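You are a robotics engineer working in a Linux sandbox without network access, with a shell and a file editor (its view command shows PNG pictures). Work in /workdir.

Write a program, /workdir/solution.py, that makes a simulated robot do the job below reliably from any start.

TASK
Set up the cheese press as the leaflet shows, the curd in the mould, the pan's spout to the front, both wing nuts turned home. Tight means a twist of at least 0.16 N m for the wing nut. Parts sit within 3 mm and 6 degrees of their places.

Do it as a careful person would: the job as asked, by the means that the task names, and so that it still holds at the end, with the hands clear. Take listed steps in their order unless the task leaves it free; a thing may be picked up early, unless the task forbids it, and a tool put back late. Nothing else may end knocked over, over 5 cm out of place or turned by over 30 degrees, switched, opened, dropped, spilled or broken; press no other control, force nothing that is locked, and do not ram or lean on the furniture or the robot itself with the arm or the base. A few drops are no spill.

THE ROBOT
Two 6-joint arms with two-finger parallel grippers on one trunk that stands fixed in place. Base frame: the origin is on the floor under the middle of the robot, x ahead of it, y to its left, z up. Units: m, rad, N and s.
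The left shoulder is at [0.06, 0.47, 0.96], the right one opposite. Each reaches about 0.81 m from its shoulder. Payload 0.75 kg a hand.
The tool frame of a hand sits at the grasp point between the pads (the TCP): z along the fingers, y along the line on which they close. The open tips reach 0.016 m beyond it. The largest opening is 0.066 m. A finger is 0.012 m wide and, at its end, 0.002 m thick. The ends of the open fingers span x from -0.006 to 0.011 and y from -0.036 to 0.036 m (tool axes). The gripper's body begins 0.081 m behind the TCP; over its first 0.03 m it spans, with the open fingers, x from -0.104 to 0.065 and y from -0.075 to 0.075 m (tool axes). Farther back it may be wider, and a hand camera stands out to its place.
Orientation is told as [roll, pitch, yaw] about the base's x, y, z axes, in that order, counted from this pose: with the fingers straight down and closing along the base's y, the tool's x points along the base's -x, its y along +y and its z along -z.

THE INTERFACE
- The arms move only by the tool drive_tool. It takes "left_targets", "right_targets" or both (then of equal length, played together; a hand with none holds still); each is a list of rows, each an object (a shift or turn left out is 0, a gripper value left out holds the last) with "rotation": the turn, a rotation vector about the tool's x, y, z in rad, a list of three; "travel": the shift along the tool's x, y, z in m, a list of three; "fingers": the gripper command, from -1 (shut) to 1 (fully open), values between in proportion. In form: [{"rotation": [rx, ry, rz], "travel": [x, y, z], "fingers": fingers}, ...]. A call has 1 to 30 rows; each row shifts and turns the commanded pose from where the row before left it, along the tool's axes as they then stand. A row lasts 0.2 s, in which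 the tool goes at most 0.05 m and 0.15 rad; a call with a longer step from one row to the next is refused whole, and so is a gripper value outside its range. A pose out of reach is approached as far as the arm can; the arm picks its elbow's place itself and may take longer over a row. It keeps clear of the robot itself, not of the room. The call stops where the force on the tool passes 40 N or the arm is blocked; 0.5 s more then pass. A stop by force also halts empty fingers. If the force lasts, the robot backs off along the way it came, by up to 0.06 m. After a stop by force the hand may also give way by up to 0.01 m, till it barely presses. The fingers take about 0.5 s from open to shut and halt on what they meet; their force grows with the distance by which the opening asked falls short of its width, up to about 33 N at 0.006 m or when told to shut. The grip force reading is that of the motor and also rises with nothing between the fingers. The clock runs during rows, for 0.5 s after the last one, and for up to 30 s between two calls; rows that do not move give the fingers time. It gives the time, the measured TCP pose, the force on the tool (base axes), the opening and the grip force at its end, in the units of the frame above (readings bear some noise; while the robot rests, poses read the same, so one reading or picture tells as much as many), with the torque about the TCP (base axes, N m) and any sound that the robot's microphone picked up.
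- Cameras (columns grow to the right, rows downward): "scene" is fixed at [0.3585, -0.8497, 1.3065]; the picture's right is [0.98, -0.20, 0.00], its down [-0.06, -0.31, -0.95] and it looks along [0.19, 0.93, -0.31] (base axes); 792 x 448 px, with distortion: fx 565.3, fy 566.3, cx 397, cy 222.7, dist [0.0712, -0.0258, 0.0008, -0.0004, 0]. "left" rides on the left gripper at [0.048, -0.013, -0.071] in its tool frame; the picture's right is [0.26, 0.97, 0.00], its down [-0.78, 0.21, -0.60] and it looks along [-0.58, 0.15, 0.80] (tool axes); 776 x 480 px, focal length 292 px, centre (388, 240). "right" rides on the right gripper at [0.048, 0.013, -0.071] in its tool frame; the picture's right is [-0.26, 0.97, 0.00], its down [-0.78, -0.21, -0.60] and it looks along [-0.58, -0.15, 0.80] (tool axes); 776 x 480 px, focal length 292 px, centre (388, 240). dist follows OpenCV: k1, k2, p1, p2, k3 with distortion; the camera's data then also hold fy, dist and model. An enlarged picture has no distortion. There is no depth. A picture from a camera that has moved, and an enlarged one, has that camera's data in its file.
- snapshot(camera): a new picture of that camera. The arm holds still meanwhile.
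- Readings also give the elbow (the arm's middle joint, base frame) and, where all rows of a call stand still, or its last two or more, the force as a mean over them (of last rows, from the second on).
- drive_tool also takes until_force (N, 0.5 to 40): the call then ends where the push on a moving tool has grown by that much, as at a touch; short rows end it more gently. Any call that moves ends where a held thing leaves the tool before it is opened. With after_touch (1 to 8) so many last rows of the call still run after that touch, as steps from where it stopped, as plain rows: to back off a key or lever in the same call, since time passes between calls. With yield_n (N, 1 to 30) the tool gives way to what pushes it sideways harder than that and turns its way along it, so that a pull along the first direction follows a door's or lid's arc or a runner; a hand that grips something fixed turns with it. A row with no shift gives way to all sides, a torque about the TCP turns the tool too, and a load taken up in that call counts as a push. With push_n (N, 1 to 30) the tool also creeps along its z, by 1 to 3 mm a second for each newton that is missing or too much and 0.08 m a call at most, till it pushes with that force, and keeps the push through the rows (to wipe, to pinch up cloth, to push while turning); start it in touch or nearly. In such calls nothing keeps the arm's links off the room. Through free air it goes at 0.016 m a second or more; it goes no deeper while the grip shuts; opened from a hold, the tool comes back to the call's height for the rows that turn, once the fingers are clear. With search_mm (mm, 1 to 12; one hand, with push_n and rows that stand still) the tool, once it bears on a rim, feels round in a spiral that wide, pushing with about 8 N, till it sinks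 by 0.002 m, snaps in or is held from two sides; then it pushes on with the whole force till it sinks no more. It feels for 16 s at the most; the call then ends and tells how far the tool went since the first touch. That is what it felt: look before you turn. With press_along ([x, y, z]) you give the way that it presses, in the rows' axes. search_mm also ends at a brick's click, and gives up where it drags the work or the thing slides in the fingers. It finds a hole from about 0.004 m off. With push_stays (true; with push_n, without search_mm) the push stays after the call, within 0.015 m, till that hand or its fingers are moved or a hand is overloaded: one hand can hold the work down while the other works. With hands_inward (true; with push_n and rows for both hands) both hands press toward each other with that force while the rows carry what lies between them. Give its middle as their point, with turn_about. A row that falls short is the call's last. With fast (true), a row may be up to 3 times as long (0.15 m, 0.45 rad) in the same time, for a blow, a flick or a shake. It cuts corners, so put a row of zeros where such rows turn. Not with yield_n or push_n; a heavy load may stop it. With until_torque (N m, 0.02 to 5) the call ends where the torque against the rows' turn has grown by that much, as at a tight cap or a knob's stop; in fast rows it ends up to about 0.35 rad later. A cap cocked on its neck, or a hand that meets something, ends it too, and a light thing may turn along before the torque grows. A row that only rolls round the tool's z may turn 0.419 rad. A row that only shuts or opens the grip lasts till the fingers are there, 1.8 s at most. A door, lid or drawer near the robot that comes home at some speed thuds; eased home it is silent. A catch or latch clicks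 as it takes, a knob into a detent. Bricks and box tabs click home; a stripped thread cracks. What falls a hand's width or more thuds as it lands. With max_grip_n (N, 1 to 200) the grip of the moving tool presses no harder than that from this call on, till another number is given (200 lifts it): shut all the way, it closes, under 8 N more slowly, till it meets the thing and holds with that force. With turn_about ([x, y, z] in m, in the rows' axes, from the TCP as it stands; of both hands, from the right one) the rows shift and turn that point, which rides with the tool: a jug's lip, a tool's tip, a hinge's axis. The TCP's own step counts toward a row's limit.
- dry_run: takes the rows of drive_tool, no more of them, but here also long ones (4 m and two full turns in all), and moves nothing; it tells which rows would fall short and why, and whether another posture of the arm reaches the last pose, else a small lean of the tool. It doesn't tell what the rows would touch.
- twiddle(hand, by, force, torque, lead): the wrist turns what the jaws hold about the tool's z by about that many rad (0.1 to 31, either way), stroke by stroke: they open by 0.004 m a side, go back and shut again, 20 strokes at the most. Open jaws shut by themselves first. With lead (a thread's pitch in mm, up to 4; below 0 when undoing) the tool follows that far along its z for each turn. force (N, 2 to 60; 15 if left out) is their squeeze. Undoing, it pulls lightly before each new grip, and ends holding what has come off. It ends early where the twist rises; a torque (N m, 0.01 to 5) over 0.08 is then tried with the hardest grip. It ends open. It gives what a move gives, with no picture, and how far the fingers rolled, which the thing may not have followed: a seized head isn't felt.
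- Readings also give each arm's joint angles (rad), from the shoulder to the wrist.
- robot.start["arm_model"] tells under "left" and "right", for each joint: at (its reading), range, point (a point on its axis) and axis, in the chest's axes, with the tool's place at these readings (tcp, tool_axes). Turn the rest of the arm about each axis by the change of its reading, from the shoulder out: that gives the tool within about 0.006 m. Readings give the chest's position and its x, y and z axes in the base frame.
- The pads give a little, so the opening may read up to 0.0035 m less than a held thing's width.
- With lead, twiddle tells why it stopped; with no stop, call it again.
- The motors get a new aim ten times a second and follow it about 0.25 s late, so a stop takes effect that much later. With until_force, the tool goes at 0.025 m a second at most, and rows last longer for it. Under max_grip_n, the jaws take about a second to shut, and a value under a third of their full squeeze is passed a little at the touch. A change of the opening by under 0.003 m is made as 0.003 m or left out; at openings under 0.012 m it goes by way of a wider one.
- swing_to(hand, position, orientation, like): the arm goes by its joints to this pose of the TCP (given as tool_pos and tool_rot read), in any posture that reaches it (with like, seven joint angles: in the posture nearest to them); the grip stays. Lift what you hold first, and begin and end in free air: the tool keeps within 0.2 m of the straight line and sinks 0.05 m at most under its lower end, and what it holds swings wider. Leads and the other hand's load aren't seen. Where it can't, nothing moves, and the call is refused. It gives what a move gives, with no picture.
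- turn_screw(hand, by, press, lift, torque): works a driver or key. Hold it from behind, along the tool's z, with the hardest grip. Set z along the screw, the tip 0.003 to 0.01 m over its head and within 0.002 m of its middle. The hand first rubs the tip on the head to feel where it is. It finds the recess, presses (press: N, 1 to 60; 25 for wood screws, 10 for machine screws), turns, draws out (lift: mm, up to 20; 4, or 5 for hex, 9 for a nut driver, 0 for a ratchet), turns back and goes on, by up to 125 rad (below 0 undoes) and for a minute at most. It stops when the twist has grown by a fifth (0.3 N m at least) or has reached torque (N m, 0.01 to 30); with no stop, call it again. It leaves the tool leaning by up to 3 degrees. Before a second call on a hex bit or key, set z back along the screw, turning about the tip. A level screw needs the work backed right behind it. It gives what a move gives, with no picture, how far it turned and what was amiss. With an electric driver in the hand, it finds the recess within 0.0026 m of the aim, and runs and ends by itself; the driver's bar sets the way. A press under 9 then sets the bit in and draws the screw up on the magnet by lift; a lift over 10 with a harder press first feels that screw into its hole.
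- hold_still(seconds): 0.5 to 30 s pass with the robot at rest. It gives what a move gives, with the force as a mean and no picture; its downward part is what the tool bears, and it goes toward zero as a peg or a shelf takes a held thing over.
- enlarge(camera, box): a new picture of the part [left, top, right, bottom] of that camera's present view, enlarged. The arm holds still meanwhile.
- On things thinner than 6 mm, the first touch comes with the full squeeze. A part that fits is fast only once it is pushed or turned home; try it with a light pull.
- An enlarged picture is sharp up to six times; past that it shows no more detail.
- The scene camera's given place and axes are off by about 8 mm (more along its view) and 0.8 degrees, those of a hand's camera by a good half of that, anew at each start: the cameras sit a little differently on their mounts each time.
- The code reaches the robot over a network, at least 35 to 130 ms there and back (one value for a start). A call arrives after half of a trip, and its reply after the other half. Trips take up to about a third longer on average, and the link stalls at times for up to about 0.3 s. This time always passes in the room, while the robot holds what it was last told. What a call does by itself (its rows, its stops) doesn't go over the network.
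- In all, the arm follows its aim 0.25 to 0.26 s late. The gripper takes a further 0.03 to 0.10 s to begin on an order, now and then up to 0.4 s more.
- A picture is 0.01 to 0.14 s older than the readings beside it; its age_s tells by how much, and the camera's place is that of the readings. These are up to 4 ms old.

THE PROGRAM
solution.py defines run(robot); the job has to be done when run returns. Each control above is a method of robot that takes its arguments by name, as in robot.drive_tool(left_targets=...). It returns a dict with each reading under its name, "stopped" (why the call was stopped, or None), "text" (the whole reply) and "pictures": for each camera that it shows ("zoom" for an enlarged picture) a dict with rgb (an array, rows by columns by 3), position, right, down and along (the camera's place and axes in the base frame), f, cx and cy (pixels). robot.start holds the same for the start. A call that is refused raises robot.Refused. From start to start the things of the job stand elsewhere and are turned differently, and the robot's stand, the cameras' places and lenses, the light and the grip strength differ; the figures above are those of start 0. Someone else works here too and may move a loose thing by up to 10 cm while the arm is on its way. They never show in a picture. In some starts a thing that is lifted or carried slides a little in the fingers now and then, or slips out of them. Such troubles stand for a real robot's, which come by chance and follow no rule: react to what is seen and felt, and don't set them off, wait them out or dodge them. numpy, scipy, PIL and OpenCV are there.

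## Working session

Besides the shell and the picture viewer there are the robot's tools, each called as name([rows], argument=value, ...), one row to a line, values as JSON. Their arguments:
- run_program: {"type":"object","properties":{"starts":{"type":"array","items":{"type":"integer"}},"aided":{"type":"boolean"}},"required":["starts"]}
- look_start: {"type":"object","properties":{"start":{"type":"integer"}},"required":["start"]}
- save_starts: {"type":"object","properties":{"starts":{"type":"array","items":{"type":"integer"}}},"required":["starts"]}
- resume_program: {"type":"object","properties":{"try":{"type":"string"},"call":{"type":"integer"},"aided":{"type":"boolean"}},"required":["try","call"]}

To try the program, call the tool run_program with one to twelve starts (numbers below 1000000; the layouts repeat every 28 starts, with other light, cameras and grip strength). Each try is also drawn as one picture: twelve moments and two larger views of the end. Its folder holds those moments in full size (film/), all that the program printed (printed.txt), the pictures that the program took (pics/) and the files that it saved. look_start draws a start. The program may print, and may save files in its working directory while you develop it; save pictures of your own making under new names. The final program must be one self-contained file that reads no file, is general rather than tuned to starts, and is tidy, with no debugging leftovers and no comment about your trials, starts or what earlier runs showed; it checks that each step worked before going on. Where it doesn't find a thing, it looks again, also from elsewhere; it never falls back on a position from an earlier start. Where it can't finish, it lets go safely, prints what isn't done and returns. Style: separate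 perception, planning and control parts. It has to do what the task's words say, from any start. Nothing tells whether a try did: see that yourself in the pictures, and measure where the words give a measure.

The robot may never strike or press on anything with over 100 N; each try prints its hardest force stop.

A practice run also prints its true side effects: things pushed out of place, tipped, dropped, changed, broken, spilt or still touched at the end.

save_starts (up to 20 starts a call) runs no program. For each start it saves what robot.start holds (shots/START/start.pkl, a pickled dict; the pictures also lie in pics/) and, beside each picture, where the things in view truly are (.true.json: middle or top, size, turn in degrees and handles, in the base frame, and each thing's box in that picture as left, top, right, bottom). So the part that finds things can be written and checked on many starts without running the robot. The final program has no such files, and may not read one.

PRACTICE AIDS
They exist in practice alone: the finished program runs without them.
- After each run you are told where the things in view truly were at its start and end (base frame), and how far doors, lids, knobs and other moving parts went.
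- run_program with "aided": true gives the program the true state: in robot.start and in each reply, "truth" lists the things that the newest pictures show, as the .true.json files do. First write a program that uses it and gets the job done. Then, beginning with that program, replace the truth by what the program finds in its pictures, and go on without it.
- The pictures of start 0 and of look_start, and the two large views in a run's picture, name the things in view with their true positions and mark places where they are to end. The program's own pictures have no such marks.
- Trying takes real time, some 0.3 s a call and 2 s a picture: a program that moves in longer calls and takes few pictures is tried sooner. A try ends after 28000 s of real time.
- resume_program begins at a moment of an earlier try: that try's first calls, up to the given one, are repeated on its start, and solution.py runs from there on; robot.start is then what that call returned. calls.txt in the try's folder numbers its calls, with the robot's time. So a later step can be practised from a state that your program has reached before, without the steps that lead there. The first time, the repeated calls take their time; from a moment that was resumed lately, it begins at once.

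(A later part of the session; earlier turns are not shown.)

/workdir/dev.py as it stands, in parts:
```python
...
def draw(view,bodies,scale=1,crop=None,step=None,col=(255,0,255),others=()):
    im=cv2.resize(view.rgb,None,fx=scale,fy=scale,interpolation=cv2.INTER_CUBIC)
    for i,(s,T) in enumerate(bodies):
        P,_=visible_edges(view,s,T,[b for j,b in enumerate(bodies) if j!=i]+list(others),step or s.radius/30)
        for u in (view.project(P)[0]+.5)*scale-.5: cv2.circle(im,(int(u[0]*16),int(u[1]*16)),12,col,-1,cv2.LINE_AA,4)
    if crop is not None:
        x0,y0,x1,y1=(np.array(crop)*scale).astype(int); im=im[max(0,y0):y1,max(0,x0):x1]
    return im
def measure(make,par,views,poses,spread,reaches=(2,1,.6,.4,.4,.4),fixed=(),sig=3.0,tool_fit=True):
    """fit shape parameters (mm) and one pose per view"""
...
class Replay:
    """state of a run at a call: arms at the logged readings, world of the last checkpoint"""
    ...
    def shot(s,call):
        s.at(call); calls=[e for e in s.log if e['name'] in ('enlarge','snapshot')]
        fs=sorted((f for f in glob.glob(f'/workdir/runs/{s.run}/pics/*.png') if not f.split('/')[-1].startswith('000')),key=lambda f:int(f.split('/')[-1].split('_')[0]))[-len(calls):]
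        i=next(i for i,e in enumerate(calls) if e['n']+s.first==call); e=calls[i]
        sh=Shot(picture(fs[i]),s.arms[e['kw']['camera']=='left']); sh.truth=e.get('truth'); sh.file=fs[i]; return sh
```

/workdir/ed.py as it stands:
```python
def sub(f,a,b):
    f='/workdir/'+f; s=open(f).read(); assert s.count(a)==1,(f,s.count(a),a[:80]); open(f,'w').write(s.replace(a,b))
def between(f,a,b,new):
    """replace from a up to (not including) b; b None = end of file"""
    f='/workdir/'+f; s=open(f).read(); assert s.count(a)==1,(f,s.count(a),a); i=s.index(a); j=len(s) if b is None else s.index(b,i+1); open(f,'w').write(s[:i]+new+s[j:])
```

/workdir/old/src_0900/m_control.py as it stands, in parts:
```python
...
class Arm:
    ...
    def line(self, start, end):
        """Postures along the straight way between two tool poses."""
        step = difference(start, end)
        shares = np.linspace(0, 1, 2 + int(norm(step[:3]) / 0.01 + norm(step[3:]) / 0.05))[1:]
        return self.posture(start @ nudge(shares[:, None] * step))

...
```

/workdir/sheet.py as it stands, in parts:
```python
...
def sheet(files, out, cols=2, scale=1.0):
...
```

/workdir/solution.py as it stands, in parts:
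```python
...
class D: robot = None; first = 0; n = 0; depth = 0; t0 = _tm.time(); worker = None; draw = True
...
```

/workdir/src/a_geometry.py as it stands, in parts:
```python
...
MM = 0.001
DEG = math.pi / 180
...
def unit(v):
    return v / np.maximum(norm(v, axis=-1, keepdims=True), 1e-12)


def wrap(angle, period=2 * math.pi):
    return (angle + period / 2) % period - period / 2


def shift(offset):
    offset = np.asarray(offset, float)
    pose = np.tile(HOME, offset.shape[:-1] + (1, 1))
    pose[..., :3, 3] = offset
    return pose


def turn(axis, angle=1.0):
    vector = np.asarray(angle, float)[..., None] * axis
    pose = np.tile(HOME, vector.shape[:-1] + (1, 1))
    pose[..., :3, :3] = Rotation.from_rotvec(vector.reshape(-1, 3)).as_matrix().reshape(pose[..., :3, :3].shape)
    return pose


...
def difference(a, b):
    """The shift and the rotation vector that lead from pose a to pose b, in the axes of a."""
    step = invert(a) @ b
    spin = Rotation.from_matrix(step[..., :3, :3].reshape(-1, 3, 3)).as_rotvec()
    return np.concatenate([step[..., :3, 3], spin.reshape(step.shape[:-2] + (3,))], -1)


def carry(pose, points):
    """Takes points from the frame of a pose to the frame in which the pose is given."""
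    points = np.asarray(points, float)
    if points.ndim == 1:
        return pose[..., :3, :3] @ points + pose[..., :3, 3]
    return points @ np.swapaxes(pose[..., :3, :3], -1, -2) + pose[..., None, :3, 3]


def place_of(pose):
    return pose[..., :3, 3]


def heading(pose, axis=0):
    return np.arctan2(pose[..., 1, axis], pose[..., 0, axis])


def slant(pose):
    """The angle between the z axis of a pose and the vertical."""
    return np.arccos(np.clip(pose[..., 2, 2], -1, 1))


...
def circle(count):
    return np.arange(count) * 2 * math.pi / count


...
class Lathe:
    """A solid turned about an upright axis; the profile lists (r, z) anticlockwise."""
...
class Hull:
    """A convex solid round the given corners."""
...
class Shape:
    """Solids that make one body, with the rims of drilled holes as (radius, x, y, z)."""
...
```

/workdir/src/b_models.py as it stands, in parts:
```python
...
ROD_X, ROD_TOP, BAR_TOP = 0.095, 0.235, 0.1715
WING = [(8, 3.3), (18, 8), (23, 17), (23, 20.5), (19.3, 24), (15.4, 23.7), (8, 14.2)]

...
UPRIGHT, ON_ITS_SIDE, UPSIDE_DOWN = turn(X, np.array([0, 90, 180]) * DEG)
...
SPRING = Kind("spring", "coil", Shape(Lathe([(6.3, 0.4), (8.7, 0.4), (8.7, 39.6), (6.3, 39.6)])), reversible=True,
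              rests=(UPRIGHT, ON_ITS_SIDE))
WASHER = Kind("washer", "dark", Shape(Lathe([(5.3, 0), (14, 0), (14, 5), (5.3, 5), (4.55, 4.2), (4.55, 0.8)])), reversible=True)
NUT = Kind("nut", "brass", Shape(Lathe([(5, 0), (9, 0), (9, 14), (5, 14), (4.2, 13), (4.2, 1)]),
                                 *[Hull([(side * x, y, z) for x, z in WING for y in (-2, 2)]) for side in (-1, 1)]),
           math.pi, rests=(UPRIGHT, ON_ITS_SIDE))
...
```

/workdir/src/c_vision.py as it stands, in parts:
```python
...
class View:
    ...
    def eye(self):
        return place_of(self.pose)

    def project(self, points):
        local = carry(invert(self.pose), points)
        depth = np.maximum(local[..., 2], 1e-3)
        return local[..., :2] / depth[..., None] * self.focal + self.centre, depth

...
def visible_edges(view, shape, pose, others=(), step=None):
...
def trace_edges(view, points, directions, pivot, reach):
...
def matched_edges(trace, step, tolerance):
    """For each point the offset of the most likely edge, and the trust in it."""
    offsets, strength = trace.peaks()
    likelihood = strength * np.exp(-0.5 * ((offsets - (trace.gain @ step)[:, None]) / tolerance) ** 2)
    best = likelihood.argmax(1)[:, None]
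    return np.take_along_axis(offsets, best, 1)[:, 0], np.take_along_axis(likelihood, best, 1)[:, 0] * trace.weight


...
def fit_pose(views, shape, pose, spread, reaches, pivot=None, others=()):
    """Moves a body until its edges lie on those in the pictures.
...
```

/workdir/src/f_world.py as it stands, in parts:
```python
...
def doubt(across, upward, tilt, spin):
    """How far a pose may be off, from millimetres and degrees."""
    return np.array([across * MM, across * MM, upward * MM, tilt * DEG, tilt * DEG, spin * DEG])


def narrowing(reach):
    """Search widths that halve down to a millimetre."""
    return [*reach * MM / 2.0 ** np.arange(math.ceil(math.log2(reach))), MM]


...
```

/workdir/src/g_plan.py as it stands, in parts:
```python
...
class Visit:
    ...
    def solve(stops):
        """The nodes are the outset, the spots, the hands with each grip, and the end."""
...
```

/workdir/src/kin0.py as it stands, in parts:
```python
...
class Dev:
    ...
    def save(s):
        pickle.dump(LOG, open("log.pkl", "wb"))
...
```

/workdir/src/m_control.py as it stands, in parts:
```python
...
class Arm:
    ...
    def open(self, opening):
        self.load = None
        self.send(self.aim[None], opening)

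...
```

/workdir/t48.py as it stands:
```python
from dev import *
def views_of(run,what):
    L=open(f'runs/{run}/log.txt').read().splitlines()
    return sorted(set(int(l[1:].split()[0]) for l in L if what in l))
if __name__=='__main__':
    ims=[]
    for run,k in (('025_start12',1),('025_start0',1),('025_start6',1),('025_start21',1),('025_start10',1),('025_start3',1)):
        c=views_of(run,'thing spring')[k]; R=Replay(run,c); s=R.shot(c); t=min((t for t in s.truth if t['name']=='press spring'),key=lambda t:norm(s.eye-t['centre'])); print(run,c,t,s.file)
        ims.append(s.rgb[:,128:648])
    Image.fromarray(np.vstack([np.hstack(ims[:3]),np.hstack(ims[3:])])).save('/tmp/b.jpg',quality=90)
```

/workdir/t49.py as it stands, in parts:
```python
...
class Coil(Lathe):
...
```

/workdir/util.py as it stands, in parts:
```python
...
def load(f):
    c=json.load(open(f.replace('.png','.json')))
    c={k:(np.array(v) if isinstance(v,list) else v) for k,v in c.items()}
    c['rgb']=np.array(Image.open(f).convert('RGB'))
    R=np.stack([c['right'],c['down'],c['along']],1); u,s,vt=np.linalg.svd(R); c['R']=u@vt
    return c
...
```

run_program(starts=[0,3,12], aided=true)

```text
start 0: the program ran to its end; ended at 74 s after 36 calls; force stops 0; side effects: none; picture: runs/026_start0/film.png
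truly, at the start (base frame, m): press base middle [0.567, 0.145, 1.032], turned -114.0 degrees; drip pan middle [0.601, 0.557, 0.934], turned -90.0 degrees; draining grid middle [0.678, 0.382, 0.942], turned -87.0 degrees; cheese mould middle [0.458, 0.374, 0.962], turned 139.0 degrees; wrapped curd middle [0.468, 0.487, 0.952], turned -90.0 degrees; follower disc middle [0.43, 0.602, 0.939], turned 50.0 degrees; pusher block middle [0.446, -0.113, 0.957], turned -49.0 degrees; pressure bar middle [0.644, -0.208, 0.935], turned -93.0 degrees; press spring middle [0.414, -0.193, 0.935], turned 90.0 degrees; spring washer middle [0.558, -0.224, 0.935], turned -93.0 degrees; press spring middle [0.397, -0.304, 0.923], turned -96.0 degrees; spring washer middle [0.555, -0.288, 0.935], turned -93.0 degrees; wing nut middle [0.475, -0.208, 0.934], turned 128.0 degrees; wing nut middle [0.47, -0.274, 0.937], turned -93.0 degrees; press parts board middle [0.559, -0.204, 0.928], turned -93.0 degrees; dairy board middle [0.552, 0.472, 0.92], turned -90.0 degrees
truly, at the end (base frame, m): press base middle [0.567, 0.145, 1.032], turned -114.0 degrees; drip pan middle [0.601, 0.557, 0.934], turned -90.0 degrees; draining grid middle [0.678, 0.382, 0.942], turned -87.0 degrees; cheese mould middle [0.458, 0.374, 0.962], turned 139.0 degrees; follower disc middle [0.43, 0.602, 0.939], turned 50.0 degrees; pusher block middle [0.446, -0.113, 0.957], turned -49.0 degrees; pressure bar middle [0.644, -0.208, 0.935], turned -93.0 degrees; press spring middle [0.414, -0.193, 0.935], turned 90.0 degrees; spring washer middle [0.558, -0.224, 0.935], turned -93.0 degrees; press spring middle [0.397, -0.304, 0.923], turned -96.0 degrees; spring washer middle [0.555, -0.288, 0.935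], turned -93.0 degrees; wing nut middle [0.475, -0.208, 0.934], turned 128.0 degrees; wing nut middle [0.47, -0.274, 0.937], turned -93.0 degrees; press parts board middle [0.559, -0.204, 0.928], turned -93.0 degrees; leaflet middle [0.82, -0.21, 1.048], turned -90.0 degrees; dairy board middle [0.552, 0.472, 0.92], turned -90.0 degrees
truly, parts that move: baking cabinet right drawer slides from 0 (shut) to 424 (open) mm: 0 at the start, 0 to 0 on the way, 0 at the end

start 3: the program ran to its end; ended at 74 s after 36 calls; force stops 0; side effects: none; picture: runs/026_start3/film.png
truly, at the start (base frame, m): press base middle [0.506, -0.035, 1.032], turned -91.0 degrees; drip pan middle [0.508, 0.4, 0.934], turned -90.0 degrees; draining grid middle [0.534, 0.178, 0.942], turned 104.0 degrees; cheese mould middle [0.385, 0.215, 0.962], turned -90.0 degrees; wrapped curd middle [0.375, 0.33, 0.952], turned -90.0 degrees; follower disc middle [0.393, 0.516, 0.929], turned 6.0 degrees; pusher block middle [0.352, -0.485, 0.957], turned -97.0 degrees; pressure bar middle [0.563, -0.424, 0.935], turned 92.0 degrees; press spring middle [0.577, -0.228, 0.945], turned 80.0 degrees; spring washer middle [0.465, -0.354, 0.935], turned -91.0 degrees; press spring middle [0.428, -0.474, 0.945], turned 46.0 degrees; spring washer middle [0.464, -0.419, 0.935], turned -91.0 degrees; wing nut middle [0.411, -0.218, 0.934], turned 146.0 degrees; wing nut middle [0.391, -0.375, 0.934], turned 53.0 degrees; dairy board middle [0.46, 0.315, 0.92], turned -90.0 degrees; press parts board middle [0.465, -0.334, 0.928], turned -91.0 degrees
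truly, at the end (base frame, m): press base middle [0.506, -0.035, 1.032], turned -91.0 degrees; drip pan middle [0.508, 0.4, 0.934], turned -90.0 degrees; draining grid middle [0.534, 0.178, 0.942], turned 104.0 degrees; cheese mould middle [0.385, 0.215, 0.962], turned -90.0 degrees; wrapped curd middle [0.375, 0.33, 0.952], turned -90.0 degrees; follower disc middle [0.393, 0.516, 0.929], turned 6.0 degrees; pusher block middle [0.352, -0.485, 0.957], turned -97.0 degrees; pressure bar middle [0.563, -0.424, 0.935], turned 92.0 degrees; press spring middle [0.577, -0.228, 0.945], turned 80.0 degrees; spring washer middle [0.465, -0.354, 0.935], turned -91.0 degrees; press spring middle [0.428, -0.474, 0.945], turned 46.0 degrees; spring washer middle [0.464, -0.419, 0.935], turned -91.0 degrees; wing nut middle [0.411, -0.218, 0.934], turned 146.0 degrees; wing nut middle [0.391, -0.375, 0.934], turned 53.0 degrees; press parts board middle [0.465, -0.334, 0.928], turned -91.0 degrees; leaflet middle [0.728, -0.365, 1.048], turned -93.0 degrees
truly, parts that move: jar cabinet right drawer slides from 0 (shut) to 424 (open) mm: 0 at the start, 0 to 0 on the way, 0 at the end; baking cabinet right drawer slides from 0 (shut) to 424 (open) mm: 0 at the start, 0 to 0 on the way, 0 at the end

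start 12: the program ran to its end; ended at 86 s after 38 calls; force stops 0; side effects: none; picture: runs/026_start12/film.png
truly, at the start (base frame, m): press base middle [0.517, -0.046, 1.032], turned -1.0 degrees; drip pan middle [0.57, 0.369, 0.934], turned -12.0 degrees; draining grid middle [0.523, 0.199, 0.942], turned -4.0 degrees; cheese mould middle [0.392, 0.203, 0.962], turned -99.0 degrees; wrapped curd middle [0.378, 0.332, 0.952], turned 92.0 degrees; follower disc middle [0.394, 0.475, 0.937], turned 86.0 degrees; pusher block middle [0.425, -0.205, 0.957], turned 72.0 degrees; pressure bar middle [0.537, -0.452, 0.935], turned 95.0 degrees; press spring middle [0.313, -0.372, 0.945], turned 125.0 degrees; spring washer middle [0.443, -0.368, 0.935], turned -92.0 degrees; press spring middle [0.36, -0.215, 0.945], turned -136.0 degrees; spring washer middle [0.44, -0.433, 0.935], turned -92.0 degrees; wing nut middle [0.343, -0.313, 0.934], turned 78.0 degrees; wing nut middle [0.349, -0.442, 0.934], turned -132.0 degrees; dairy board middle [0.481, 0.29, 0.92], turned -99.0 degrees; press parts board middle [0.444, -0.348, 0.928], turned -92.0 degrees
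truly, at the end (base frame, m): press base middle [0.517, -0.046, 1.032], turned -1.0 degrees; drip pan middle [0.57, 0.369, 0.934], turned -12.0 degrees; draining grid middle [0.523, 0.199, 0.942], turned -4.0 degrees; cheese mould middle [0.392, 0.203, 0.962], turned -99.0 degrees; wrapped curd middle [0.378, 0.332, 0.952], turned 92.0 degrees; follower disc middle [0.394, 0.475, 0.937], turned 86.0 degrees; pusher block middle [0.425, -0.205, 0.957], turned 72.0 degrees; pressure bar middle [0.537, -0.452, 0.935], turned 95.0 degrees; press spring middle [0.313, -0.372, 0.945], turned 125.0 degrees; spring washer middle [0.443, -0.368, 0.935], turned -92.0 degrees; press spring middle [0.36, -0.215, 0.945], turned -136.0 degrees; spring washer middle [0.44, -0.433, 0.935], turned -92.0 degrees; wing nut middle [0.343, -0.313, 0.934], turned 78.0 degrees; wing nut middle [0.349, -0.442, 0.934], turned -132.0 degrees; press parts board middle [0.444, -0.348, 0.928], turned -92.0 degrees; leaflet middle [0.72, -0.36, 1.048], turned -90.0 degrees
truly, parts that move: jar cabinet right drawer slides from 0 (shut) to 424 (open) mm: 0 at the start, 0 to 0 on the way, 0 at the end; baking cabinet right drawer slides from 0 (shut) to 424 (open) mm: 0 at the start, 0 to 0 on the way, 0 at the end
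```

```bash
cd /workdir && cat > t56.py <<'E'
from t48 import *
import re
def groups(kind):
    G=[]
    for s in (0,3,12):
        run='026_start%d'%s; R=Replay(run,10**6); V={}
        for m in re.finditer(r'#(\d+).* view %s (\d+)'%kind.name,open(f'runs/{run}/log.txt').read()): V.setdefault(int(m[2]),[]).append(R.shot(int(m[1])))
        for i,v in V.items():
            a=max((v_.arm for v_ in v),key=[v_.arm for v_ in v].count); v=[x for x in v if x.arm is a]
            G.append((v,R.world.things[i].pose))
    return G
if __name__=='__main__':
    G=groups(NUT); ims=[]
    for i,(V,P) in enumerate(G):
        P,s=fit_pose(V,NUT.shape,P,doubt(2,2,5,5),narrowing(4)); G[i]=(V,P); print(len(V),round(s,2),round(slant(P)/DEG))
        if i in (0,1): ims+=[draw(v,[(NUT.shape,P)]) for v in V[:3]]
    sheet(ims,'/tmp/a.jpg',3,.6)
E
python3 t56.py
```

```text
4 0.42 91
4 0.31 2
4 0.39 90
4 0.38 91
4 0.4 90
4 0.41 91
```

View /tmp/a.jpg

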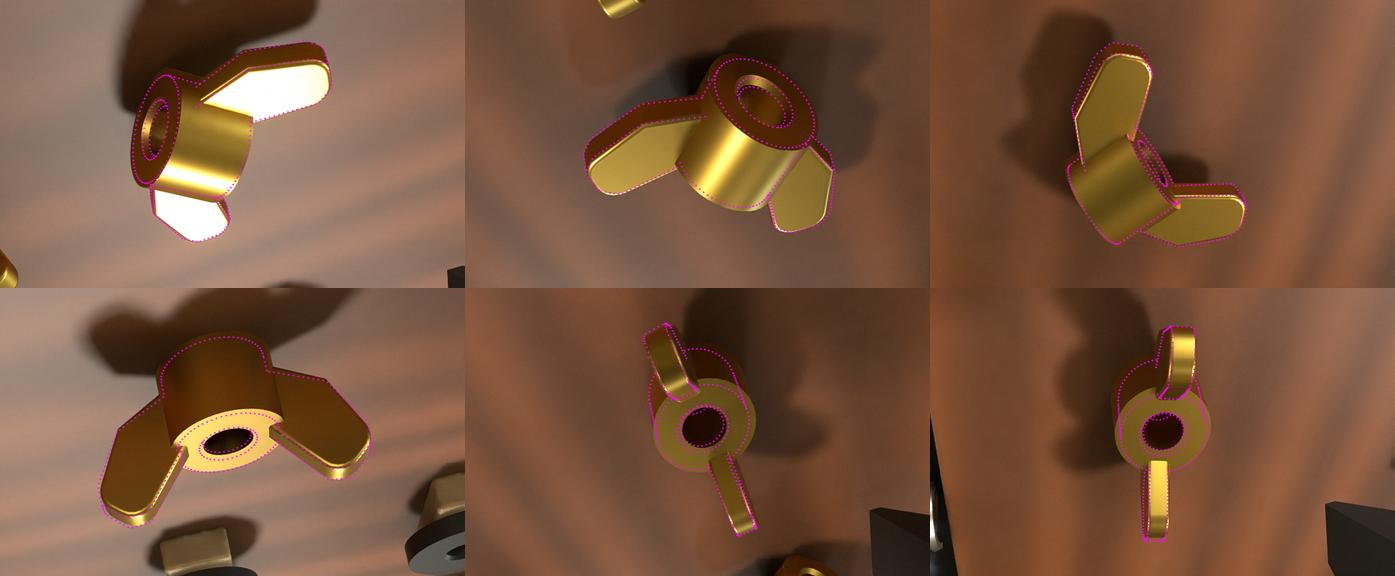

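```bash
cd /workdir && cat > t57.py <<'E'
from t56 import *
def nut(r=10,h=14,ri=4.3,c=.8,t=2,z0=3.3,x1=18,z1=8,x2=23,z2=17,z3=20.5,x4=19.3,z4=24,x5=15.4,z5=23.7,z6=14.2,x3=23):
    W=[(8,z0),(x1,z1),(x2,z2),(x3,z3),(x4,z4),(x5,z5),(8,z6)]
    return Shape(Lathe([(ri+c,0),(r,0),(r,h),(ri+c,h),(ri,h-c),(ri,c)]),*[Hull([(side*a,y,b) for a,b in W for y in (-t,t)]) for side in (-1,1)])
G=groups(NUT); par=dict(r=10,h=14,ri=4.3,c=.8,t=2,z0=3.3,x1=18,z1=8,x2=23,z2=17,z3=20.5,x4=19.3,z4=24,x5=15.4,z5=23.7,z6=14.2,x3=22.9)
V=[];P=[]
for v,p in G:
    p,s=fit_pose(v,nut(**par),p,doubt(2,2,5,5),narrowing(4))
    for x in v: V.append(x); P.append(fit_pose([x],nut(**par),p,doubt(1,1,1,1),narrowing(2))[0])
par,P=measure(lambda i,**k:nut(**k),par,V,P,doubt(1,1,1,1),fixed=('r',),sig=1.)
print('per view');N=nut(**par); i=0
for v,p in G:
    # scale: triangulate the centres
    C=[carry(q,N.centre) for q in P[i:i+len(v)]]; i+=len(v); D=[unit(c-x.eye) for c,x in zip(C,v)]
    A=sum(np.eye(3)-np.outer(d,d) for d in D); b=sum((np.eye(3)-np.outer(d,d))@c for d,c in zip(D,C)); m=np.linalg.solve(A,b)
    print([round(float(norm(m-x.eye)/norm(c-x.eye)),3) for c,x in zip(C,v)],[round(float(norm(np.cross(d,m-c)))*1e3,1) for c,d in zip(C,D)])
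sheet([draw(v,[(N,p)]) for v,p in list(zip(V,P))[:6]],'/tmp/a.jpg',3,.6)
E
python3 t57.py 2>&1 | grep -v 'no jac'
```

```text
h=14.06(0.01) ri=3.73(0.01) c=0.60(0.01) t=2.07(0.00) z0=2.72(0.02) x1=17.94(0.02) z1=8.06(0.02) x2=23.00(0.02) z2=18.32(0.04) z3=21.10(0.03) x4=18.80(0.03) z4=24.22(0.02) x5=15.46(0.02) z5=23.90(0.03) z6=15.04(0.02) x3=22.52(0.02) support 0.55
per view
[0.999, 1.0, 0.997, 0.998] [0.1, 0.1, 0.1, 0.1]
[0.999, 1.0, 0.998, 0.998] [0.2, 0.1, 0.2, 0.1]
[0.997, 0.998, 0.995, 1.0] [0.6, 0.4, 0.5, 0.5]
[0.997, 0.999, 0.995, 0.997] [0.4, 0.5, 0.2, 0.2]
[0.999, 0.999, 1.0, 1.001] [0.0, 0.1, 0.1, 0.1]
[1.0, 1.001, 1.002, 0.999] [0.1, 0.0, 0.1, 0.1]
```

```bash
cd /workdir && python3 - <<'E'
from ed import *
sub('src/b_models.py','WING = [(8, 3.3), (18, 8), (23, 17), (23, 20.5), (19.3, 24), (15.4, 23.7), (8, 14.2)]','WING = [(8, 2.7), (17.9, 8.1), (23, 18.3), (22.5, 21.1), (18.8, 24.2), (15.5, 23.9), (8, 15)]')
sub('src/b_models.py','Lathe([(5, 0), (9, 0), (9, 14), (5, 14), (4.2, 13), (4.2, 1)])','Lathe([(4.3, 0), (10, 0), (10, 14), (4.3, 14), (3.7, 13.4), (3.7, 0.6)])')
E
cat > t58.py <<'E'
from t56 import *
from t49 import Coil
G=groups(SPRING); ims=[]; out=[]
for V,P in G:
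    C=Coil(); fl=shift([0,0,.02])@UPSIDE_DOWN@shift([0,0,-.02])
    fits=[fit_pose(V,C,P@turn(Z,a),doubt(1.5,1.5,3,10),narrowing(3)) for a in circle(8)]; b=max(fits,key=lambda f:f[1]); print([round(float(f[1]),2) for f in fits],slant(b[0])/DEG)
    out.append(b[0]); ims+=[v.rgb[:,128:648] for v in V[:2]]
pickle.dump(out,open('/tmp/sp2.pkl','wb'))
sheet([np.ascontiguousarray(i) for i in ims],'/tmp/a.jpg',3,.9)
E
python3 t58.py
```

```text
[0.3, 0.32, 0.35, 0.34, 0.33, 0.33, 0.32, 0.31] 1.918774343074171
[0.34, 0.35, 0.34, 0.35, 0.32, 0.31, 0.33, 0.32] 0.5912418250012571
[0.36, 0.35, 0.31, 0.37, 0.42, 0.42, 0.35, 0.29] 1.17859463555019
```

View /tmp/a.jpg

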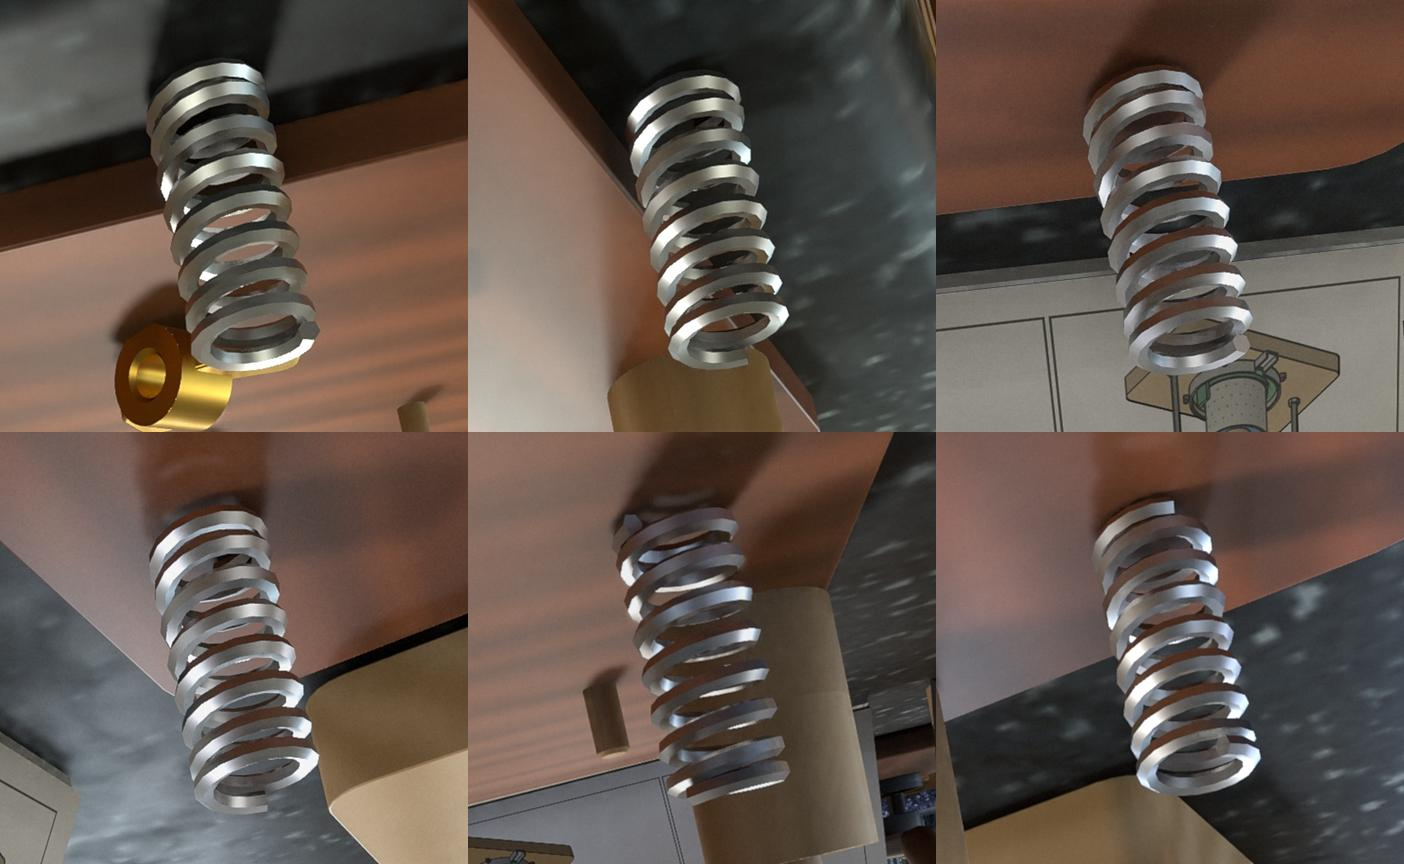

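```bash
cd /workdir && cat > /tmp/q.py <<'E'
from t56 import *
G=groups(SPRING)
def crop(v,x,y): 
    x=int(128+x/.9); y=int(y/.9); return cv2.resize(v.rgb[y-40:y+40,x-45:x+45],None,fx=4,fy=4,interpolation=cv2.INTER_CUBIC)
ims=[crop(G[0][0][0],305,330),crop(G[1][0][0],1238-936,340),crop(G[2][0][0],635-468,528-432),crop(G[2][0][1],1165-936,512-432)]
Image.fromarray(np.hstack(ims)).save('/tmp/a.jpg',quality=92)
E
cp /tmp/q.py q.py; python3 q.py
```

```text
(no output)
```

View /tmp/a.jpg

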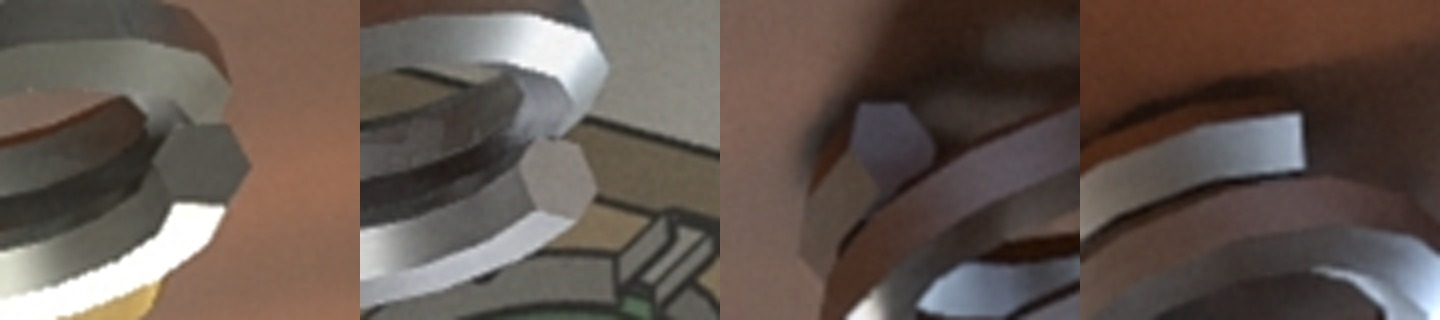

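```bash
cd /workdir && cat > t59.py <<'E'
from t56 import *
class Coil2:
    centre, radius = 0.02*Z, 0.022
    def __init__(s,R=7.6,w=1.45,z0=1.3,z1=4.2,a=1.0,n=8.0,L=40,ph=0): s.p=(R,w,z0,z1,a,n,L,ph)
    def edges(s,eye,step):
        R,w,z0,z1,a,n,L,ph=s.p; T=np.array([0,a,n-a,n]); H=np.array([z0,z1,L-z1,L-z0])*MM; R*=MM; w*=MM
        t=np.repeat(np.linspace(0,n,130),6); corner=np.tile(circle(6),130)+ph*DEG
        out=turn(Z,2*math.pi*t)[:,:3,0]; side=out*np.cos(corner)[:,None]+np.outer(np.sin(corner),Z)
        P=R*out+np.outer(np.interp(t,T,H),Z)+w*side; D=unit(np.gradient(P.reshape(-1,6,3),axis=0)).reshape(-1,3)
        if not hasattr(Coil2,'keep') or Coil2.keep is None or Coil2.key!=tuple(eye):
            x,y,z=np.moveaxis(P[:,None]+unit(eye-P)[:,None]*np.arange(.6,32,1.)[:,None]*MM,-1,0)
            ph_=np.arctan2(y,x)/(2*math.pi); k=ph_+np.round(np.interp(z,H,T)-ph_)
            Coil2.keep=~((np.hypot(np.hypot(x,y)-R,z-np.interp(k,T,H))<.9*w)&(k>0)&(k<n)).any(1); Coil2.key=tuple(eye)
        return P[Coil2.keep],D[Coil2.keep]
    def entry(s,eye,rays): return np.full(len(rays),np.inf)
if __name__=='__main__':
    G=groups(SPRING); V=[];P=[]; C=Coil2()
    for v,p in G:
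        fits=[fit_pose(v,C,p@turn(Z,a),doubt(1.5,1.5,3,10),narrowing(3)) for a in circle(8)]; b=max(fits,key=lambda f:f[1]); print([round(float(f[1]),2) for f in fits])
        for x in v[:3]: V.append(x); P.append(fit_pose([x],C,b[0],doubt(.5,.5,1,10),narrowing(2))[0])
    par=dict(R=7.6,w=1.45,z0=1.3,z1=4.2,a=1.0,n=8.0,L=40,ph=0)
    for i in range(2): par,P=measure(lambda i,**k:Coil2(**k),par,V,P,doubt(1,1,1,5),fixed=('L','n','ph'),sig=.5,reaches=(1,.6,.4,.4))
    N=Coil2(**par)
    for i in range(3):
        v=V[3*i:3*i+3]; C=[carry(q,N.centre) for q in P[3*i:3*i+3]]; D=[unit(c-x.eye) for c,x in zip(C,v)]
        A=sum(np.eye(3)-np.outer(d,d) for d in D); b=sum((np.eye(3)-np.outer(d,d))@c for d,c in zip(D,C)); m=np.linalg.solve(A,b)
        print([round(float(norm(m-x.eye)/norm(c-x.eye)),3) for c,x in zip(C,v)],[round(slant(q)/DEG,1) for q in P[3*i:3*i+3]])
    pickle.dump((par,P),open('/tmp/sp3.pkl','wb'))
    sheet([draw(v,[(N,p)],2,(250,40,520,440)) for v,p in list(zip(V,P))[::3]],'/tmp/a.jpg',3,.85)
E
python3 t59.py
```

```text
[0.38, 0.37, 0.38, 0.39, 0.36, 0.29, 0.29, 0.3]
[0.38, 0.39, 0.39, 0.38, 0.32, 0.32, 0.32, 0.34]
[0.31, 0.32, 0.35, 0.36, 0.38, 0.41, 0.41, 0.37]
R=7.51(0.02) w=1.51(0.01) z0=1.48(0.05) z1=4.17(0.08) a=1.02(0.01) support 0.26
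R=7.48(0.02) w=1.52(0.01) z0=1.47(0.05) z1=4.20(0.08) a=1.04(0.01) support 0.27
[0.989, 0.996, 1.014] [np.float64(1.2), np.float64(1.1), np.float64(1.3)]
[0.987, 0.992, 1.013] [np.float64(0.2), np.float64(0.4), np.float64(1.3)]
[0.993, 0.992, 1.008] [np.float64(1.4), np.float64(1.1), np.float64(2.0)]
```

View /tmp/a.jpg

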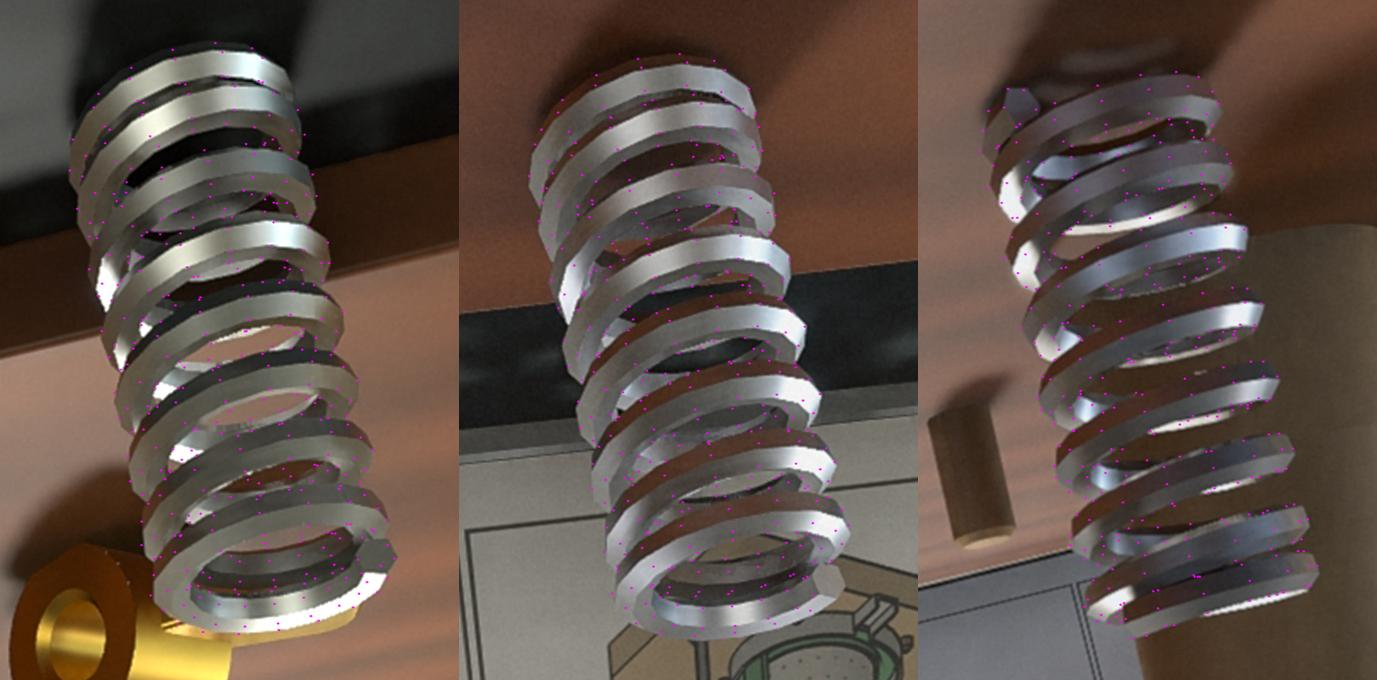

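```bash
cd /workdir && cat > q.py <<'E'
from t59 import *
G=groups(SPRING); par,P=pickle.load(open('/tmp/sp3.pkl','rb')); ims=[]
for gi in (1,2):
    V,p=G[gi]; t=min((t for t in V[0].truth if t['name']=='press spring'),key=lambda t:norm(np.array(t['centre'])-place_of(p)))
    c=np.mean([place_of(q) for q in P[3*gi:3*gi+3]],0); T=shift(c)@turn(Z,t['yaw']*DEG); print([round(wrap(heading(q)-t['yaw']*DEG)/DEG) for q in P[3*gi:3*gi+3]],c,place_of(p))
    th,z=np.meshgrid(np.linspace(0,2*math.pi,600),np.arange(42,-2,-.0625)); pts=carry(T,np.stack([8.9*np.cos(th),8.9*np.sin(th),z],-1)*MM)
    best=np.full(th.shape,-1.); im=np.zeros(th.shape+(3,),np.uint8)
    for v in V[:3]:
        f=np.cos(th+t['yaw']*DEG-math.atan2(*(v.eye-c)[1::-1])); col=cv2.remap(v.rgb,np.float32(v.project(pts)[0]),None,cv2.INTER_LINEAR); m=(f>best)&(f>.3); im[m]=col[m]; best=np.maximum(best,f)
    for zz in range(0,41,5): cv2.putText(im,'-%d'%zz,(0,int((42-zz)*16)+4),0,.45,(255,255,0),1)
    for k in range(8):
        tt=k+np.linspace(0,1,30); zz=np.interp(tt,[0,1,7,8],[1.5,4.3,35.7,38.5])
        for a,b in zip(tt,zz): cv2.circle(im,(int((a-k)*599),int((42-b)*16)),1,(255,0,255),-1)
    ims.append(im)
Image.fromarray(np.hstack(ims)).save('/tmp/a.jpg',quality=90)
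E
python3 q.py
```

```text
[-26, -19, -28] [ 0.58 -0.23  0.93] [ 0.58 -0.23  0.93]
[0, 8, 2] [ 0.36 -0.22  0.93] [ 0.36 -0.22  0.93]
```

View /tmp/a.jpg

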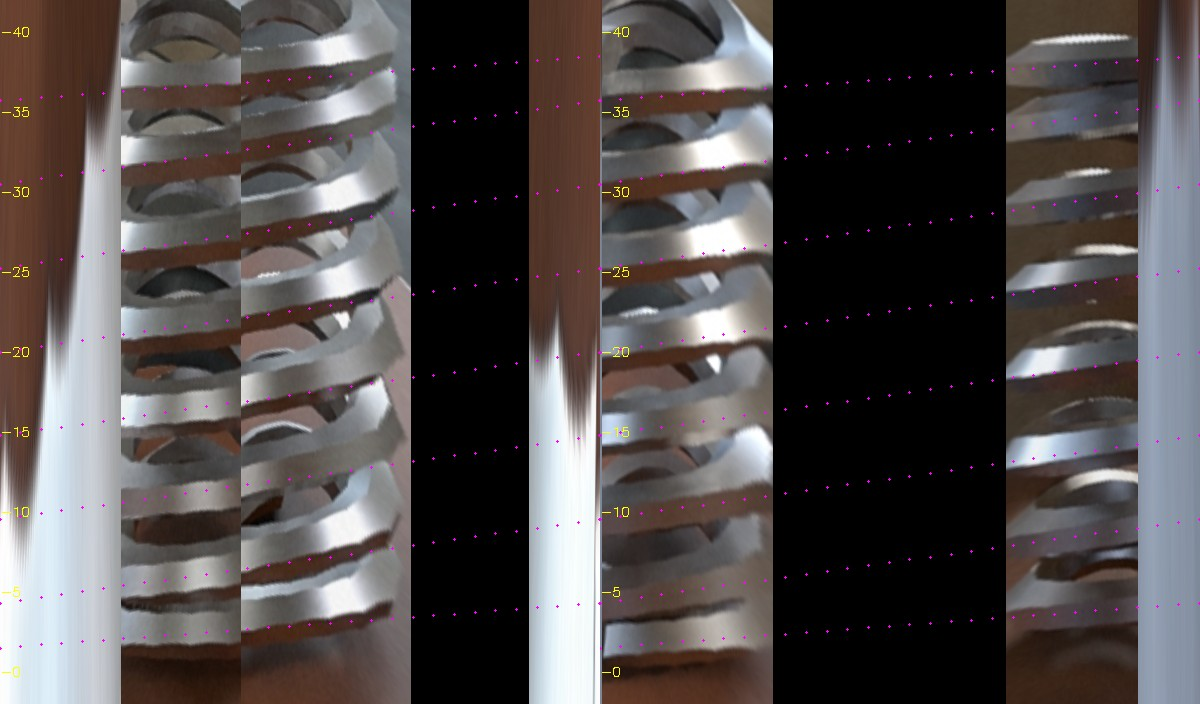

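```bash
cd /workdir && cat > t60.py <<'E'
from t56 import *
class Coil2:
    centre, radius = 0.02*Z, 0.022
    keep=None
    def __init__(s,R=7.5,w=1.5,z0=1.5,z1=2.3,z2=3.6,z3=6.1,z4=9,L=40): s.p=(R,w,z0,z1,z2,z3,z4,L)
    def edges(s,eye,step):
        R,w,*h,L=s.p; T=np.array([0,.5,1,1.5,2]); T=np.r_[T,8-T[::-1]]; H=np.r_[h,L-np.array(h)[::-1]]*MM; R*=MM; w*=MM; n=8
        t=np.repeat(np.linspace(0,n,130),6); corner=np.tile(circle(6),130)
        out=turn(Z,2*math.pi*t)[:,:3,0]; side=out*np.cos(corner)[:,None]+np.outer(np.sin(corner),Z)
        P=R*out+np.outer(np.interp(t,T,H),Z)+w*side; D=unit(np.gradient(P.reshape(-1,6,3),axis=0)).reshape(-1,3)
        if Coil2.keep is None or Coil2.key!=tuple(eye):
            x,y,z=np.moveaxis(P[:,None]+unit(eye-P)[:,None]*np.arange(.6,32,1.)[:,None]*MM,-1,0)
            ph_=np.arctan2(y,x)/(2*math.pi); k=ph_+np.round(np.interp(z,H,T)-ph_)
            Coil2.keep=~((np.hypot(np.hypot(x,y)-R,z-np.interp(k,T,H))<.9*w)&(k>0)&(k<n)).any(1); Coil2.key=tuple(eye)
        return P[Coil2.keep],D[Coil2.keep]
    def entry(s,eye,rays): return np.full(len(rays),np.inf)
if __name__=='__main__':
    G=groups(SPRING); V=[];P=[]; C=Coil2()
    for v,p in G:
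        v=[x for x in v if unit(x.eye-place_of(p))[2]<.85]
        t=min((t for t in v[0].truth if t['name']=='press spring'),key=lambda t:norm(np.array(t['centre'])-place_of(p))); p=shift(place_of(p))@turn(Z,t['yaw']*DEG)
        for x in v:
            fits=[fit_pose([x],C,shift(np.array(d)*MM)@p,doubt(1,1,1,5),narrowing(2)+[.6*MM]) for d in itertools.product((-1.5,0,1.5),(-1.5,0,1.5),(-1,0,1))]; b=max(fits,key=lambda f:f[1]); print(round(b[1],2),round(np.median([f[1] for f in fits]),2),difference(p,b[0])/np.repeat([MM,DEG],3))
            V.append(x); P.append(b[0])
    par=dict(R=7.5,w=1.5,z0=1.5,z1=2.3,z2=3.6,z3=6.1,z4=9,L=40)
    for i in range(2): par,P=measure(lambda i,**k:Coil2(**k),par,V,P,doubt(1,1,1,5),fixed=('L',),sig=.5,reaches=(1,.6,.4,.4))
    N=Coil2(**par); pickle.dump((par,P),open('/tmp/sp3.pkl','wb'))
E
python3 t60.py
```

```text
0.33 0.32 [-0.5   0.2   0.75 -0.91  0.09  0.98]
0.32 0.31 [ 0.28  0.27  0.75 -0.31 -0.84  2.56]
0.34 0.32 [ 0.36  0.84  1.68 -0.68  0.42  0.04]
0.33 0.31 [-0.44 -0.13  0.91 -1.04 -0.2   0.74]
0.32 0.31 [ 0.74 -0.38  0.84 -0.41 -0.74  2.52]
0.33 0.3 [-1.53  2.2   0.51  0.61  0.25  0.91]
0.34 0.33 [-0.96 -0.47 -0.26  0.16 -0.41  0.2 ]
R=7.35(0.02) w=1.58(0.01) z0=1.18(0.06) z1=2.44(0.05) z2=3.57(0.05) z3=6.42(0.05) z4=8.93(0.03) support 0.27
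R=7.35(0.02) w=1.57(0.01) z0=1.11(0.06) z1=2.47(0.05) z2=3.58(0.05) z3=6.51(0.05) z4=8.93(0.03) support 0.28
```

```bash
cd /workdir && cat > q.py <<'E'
from t60 import *
G=groups(SPRING); par,P=pickle.load(open('/tmp/sp3.pkl','rb')); N=Coil2(**par)
V=[x for v,p in G for x in v if unit(x.eye-place_of(p))[2]<.85]; ims=[]
for i in (2,6):
    v,p=V[i],P[i]; S=3; im=cv2.resize(v.rgb,None,fx=S,fy=S,interpolation=cv2.INTER_CUBIC); pts,d=visible_edges(v,N,p); tr=trace_edges(v,pts,d,p,.6*MM); o,w=matched_edges(tr,np.zeros(6),1.2)
    for a,b,ww in zip(v.project(pts-.3*MM*d)[0],v.project(pts+.3*MM*d)[0],w): cv2.line(im,tuple(np.int32((a+.5)*S)),tuple(np.int32((b+.5)*S)),(0,255,0) if ww>.4 else (255,0,255),1,cv2.LINE_AA)
    c=np.int32(v.project(carry(p,N.centre))[0]*S); ims.append(im[c[1]-420:c[1]+420,c[0]-330:c[0]+330]); print(len(pts),v.focal/norm(v.eye-place_of(p)))
Image.fromarray(np.hstack(ims)).save('/tmp/a.jpg',quality=90)
E
python3 q.py
```

```text
302 7053.895313793315
374 6643.223845833296
```

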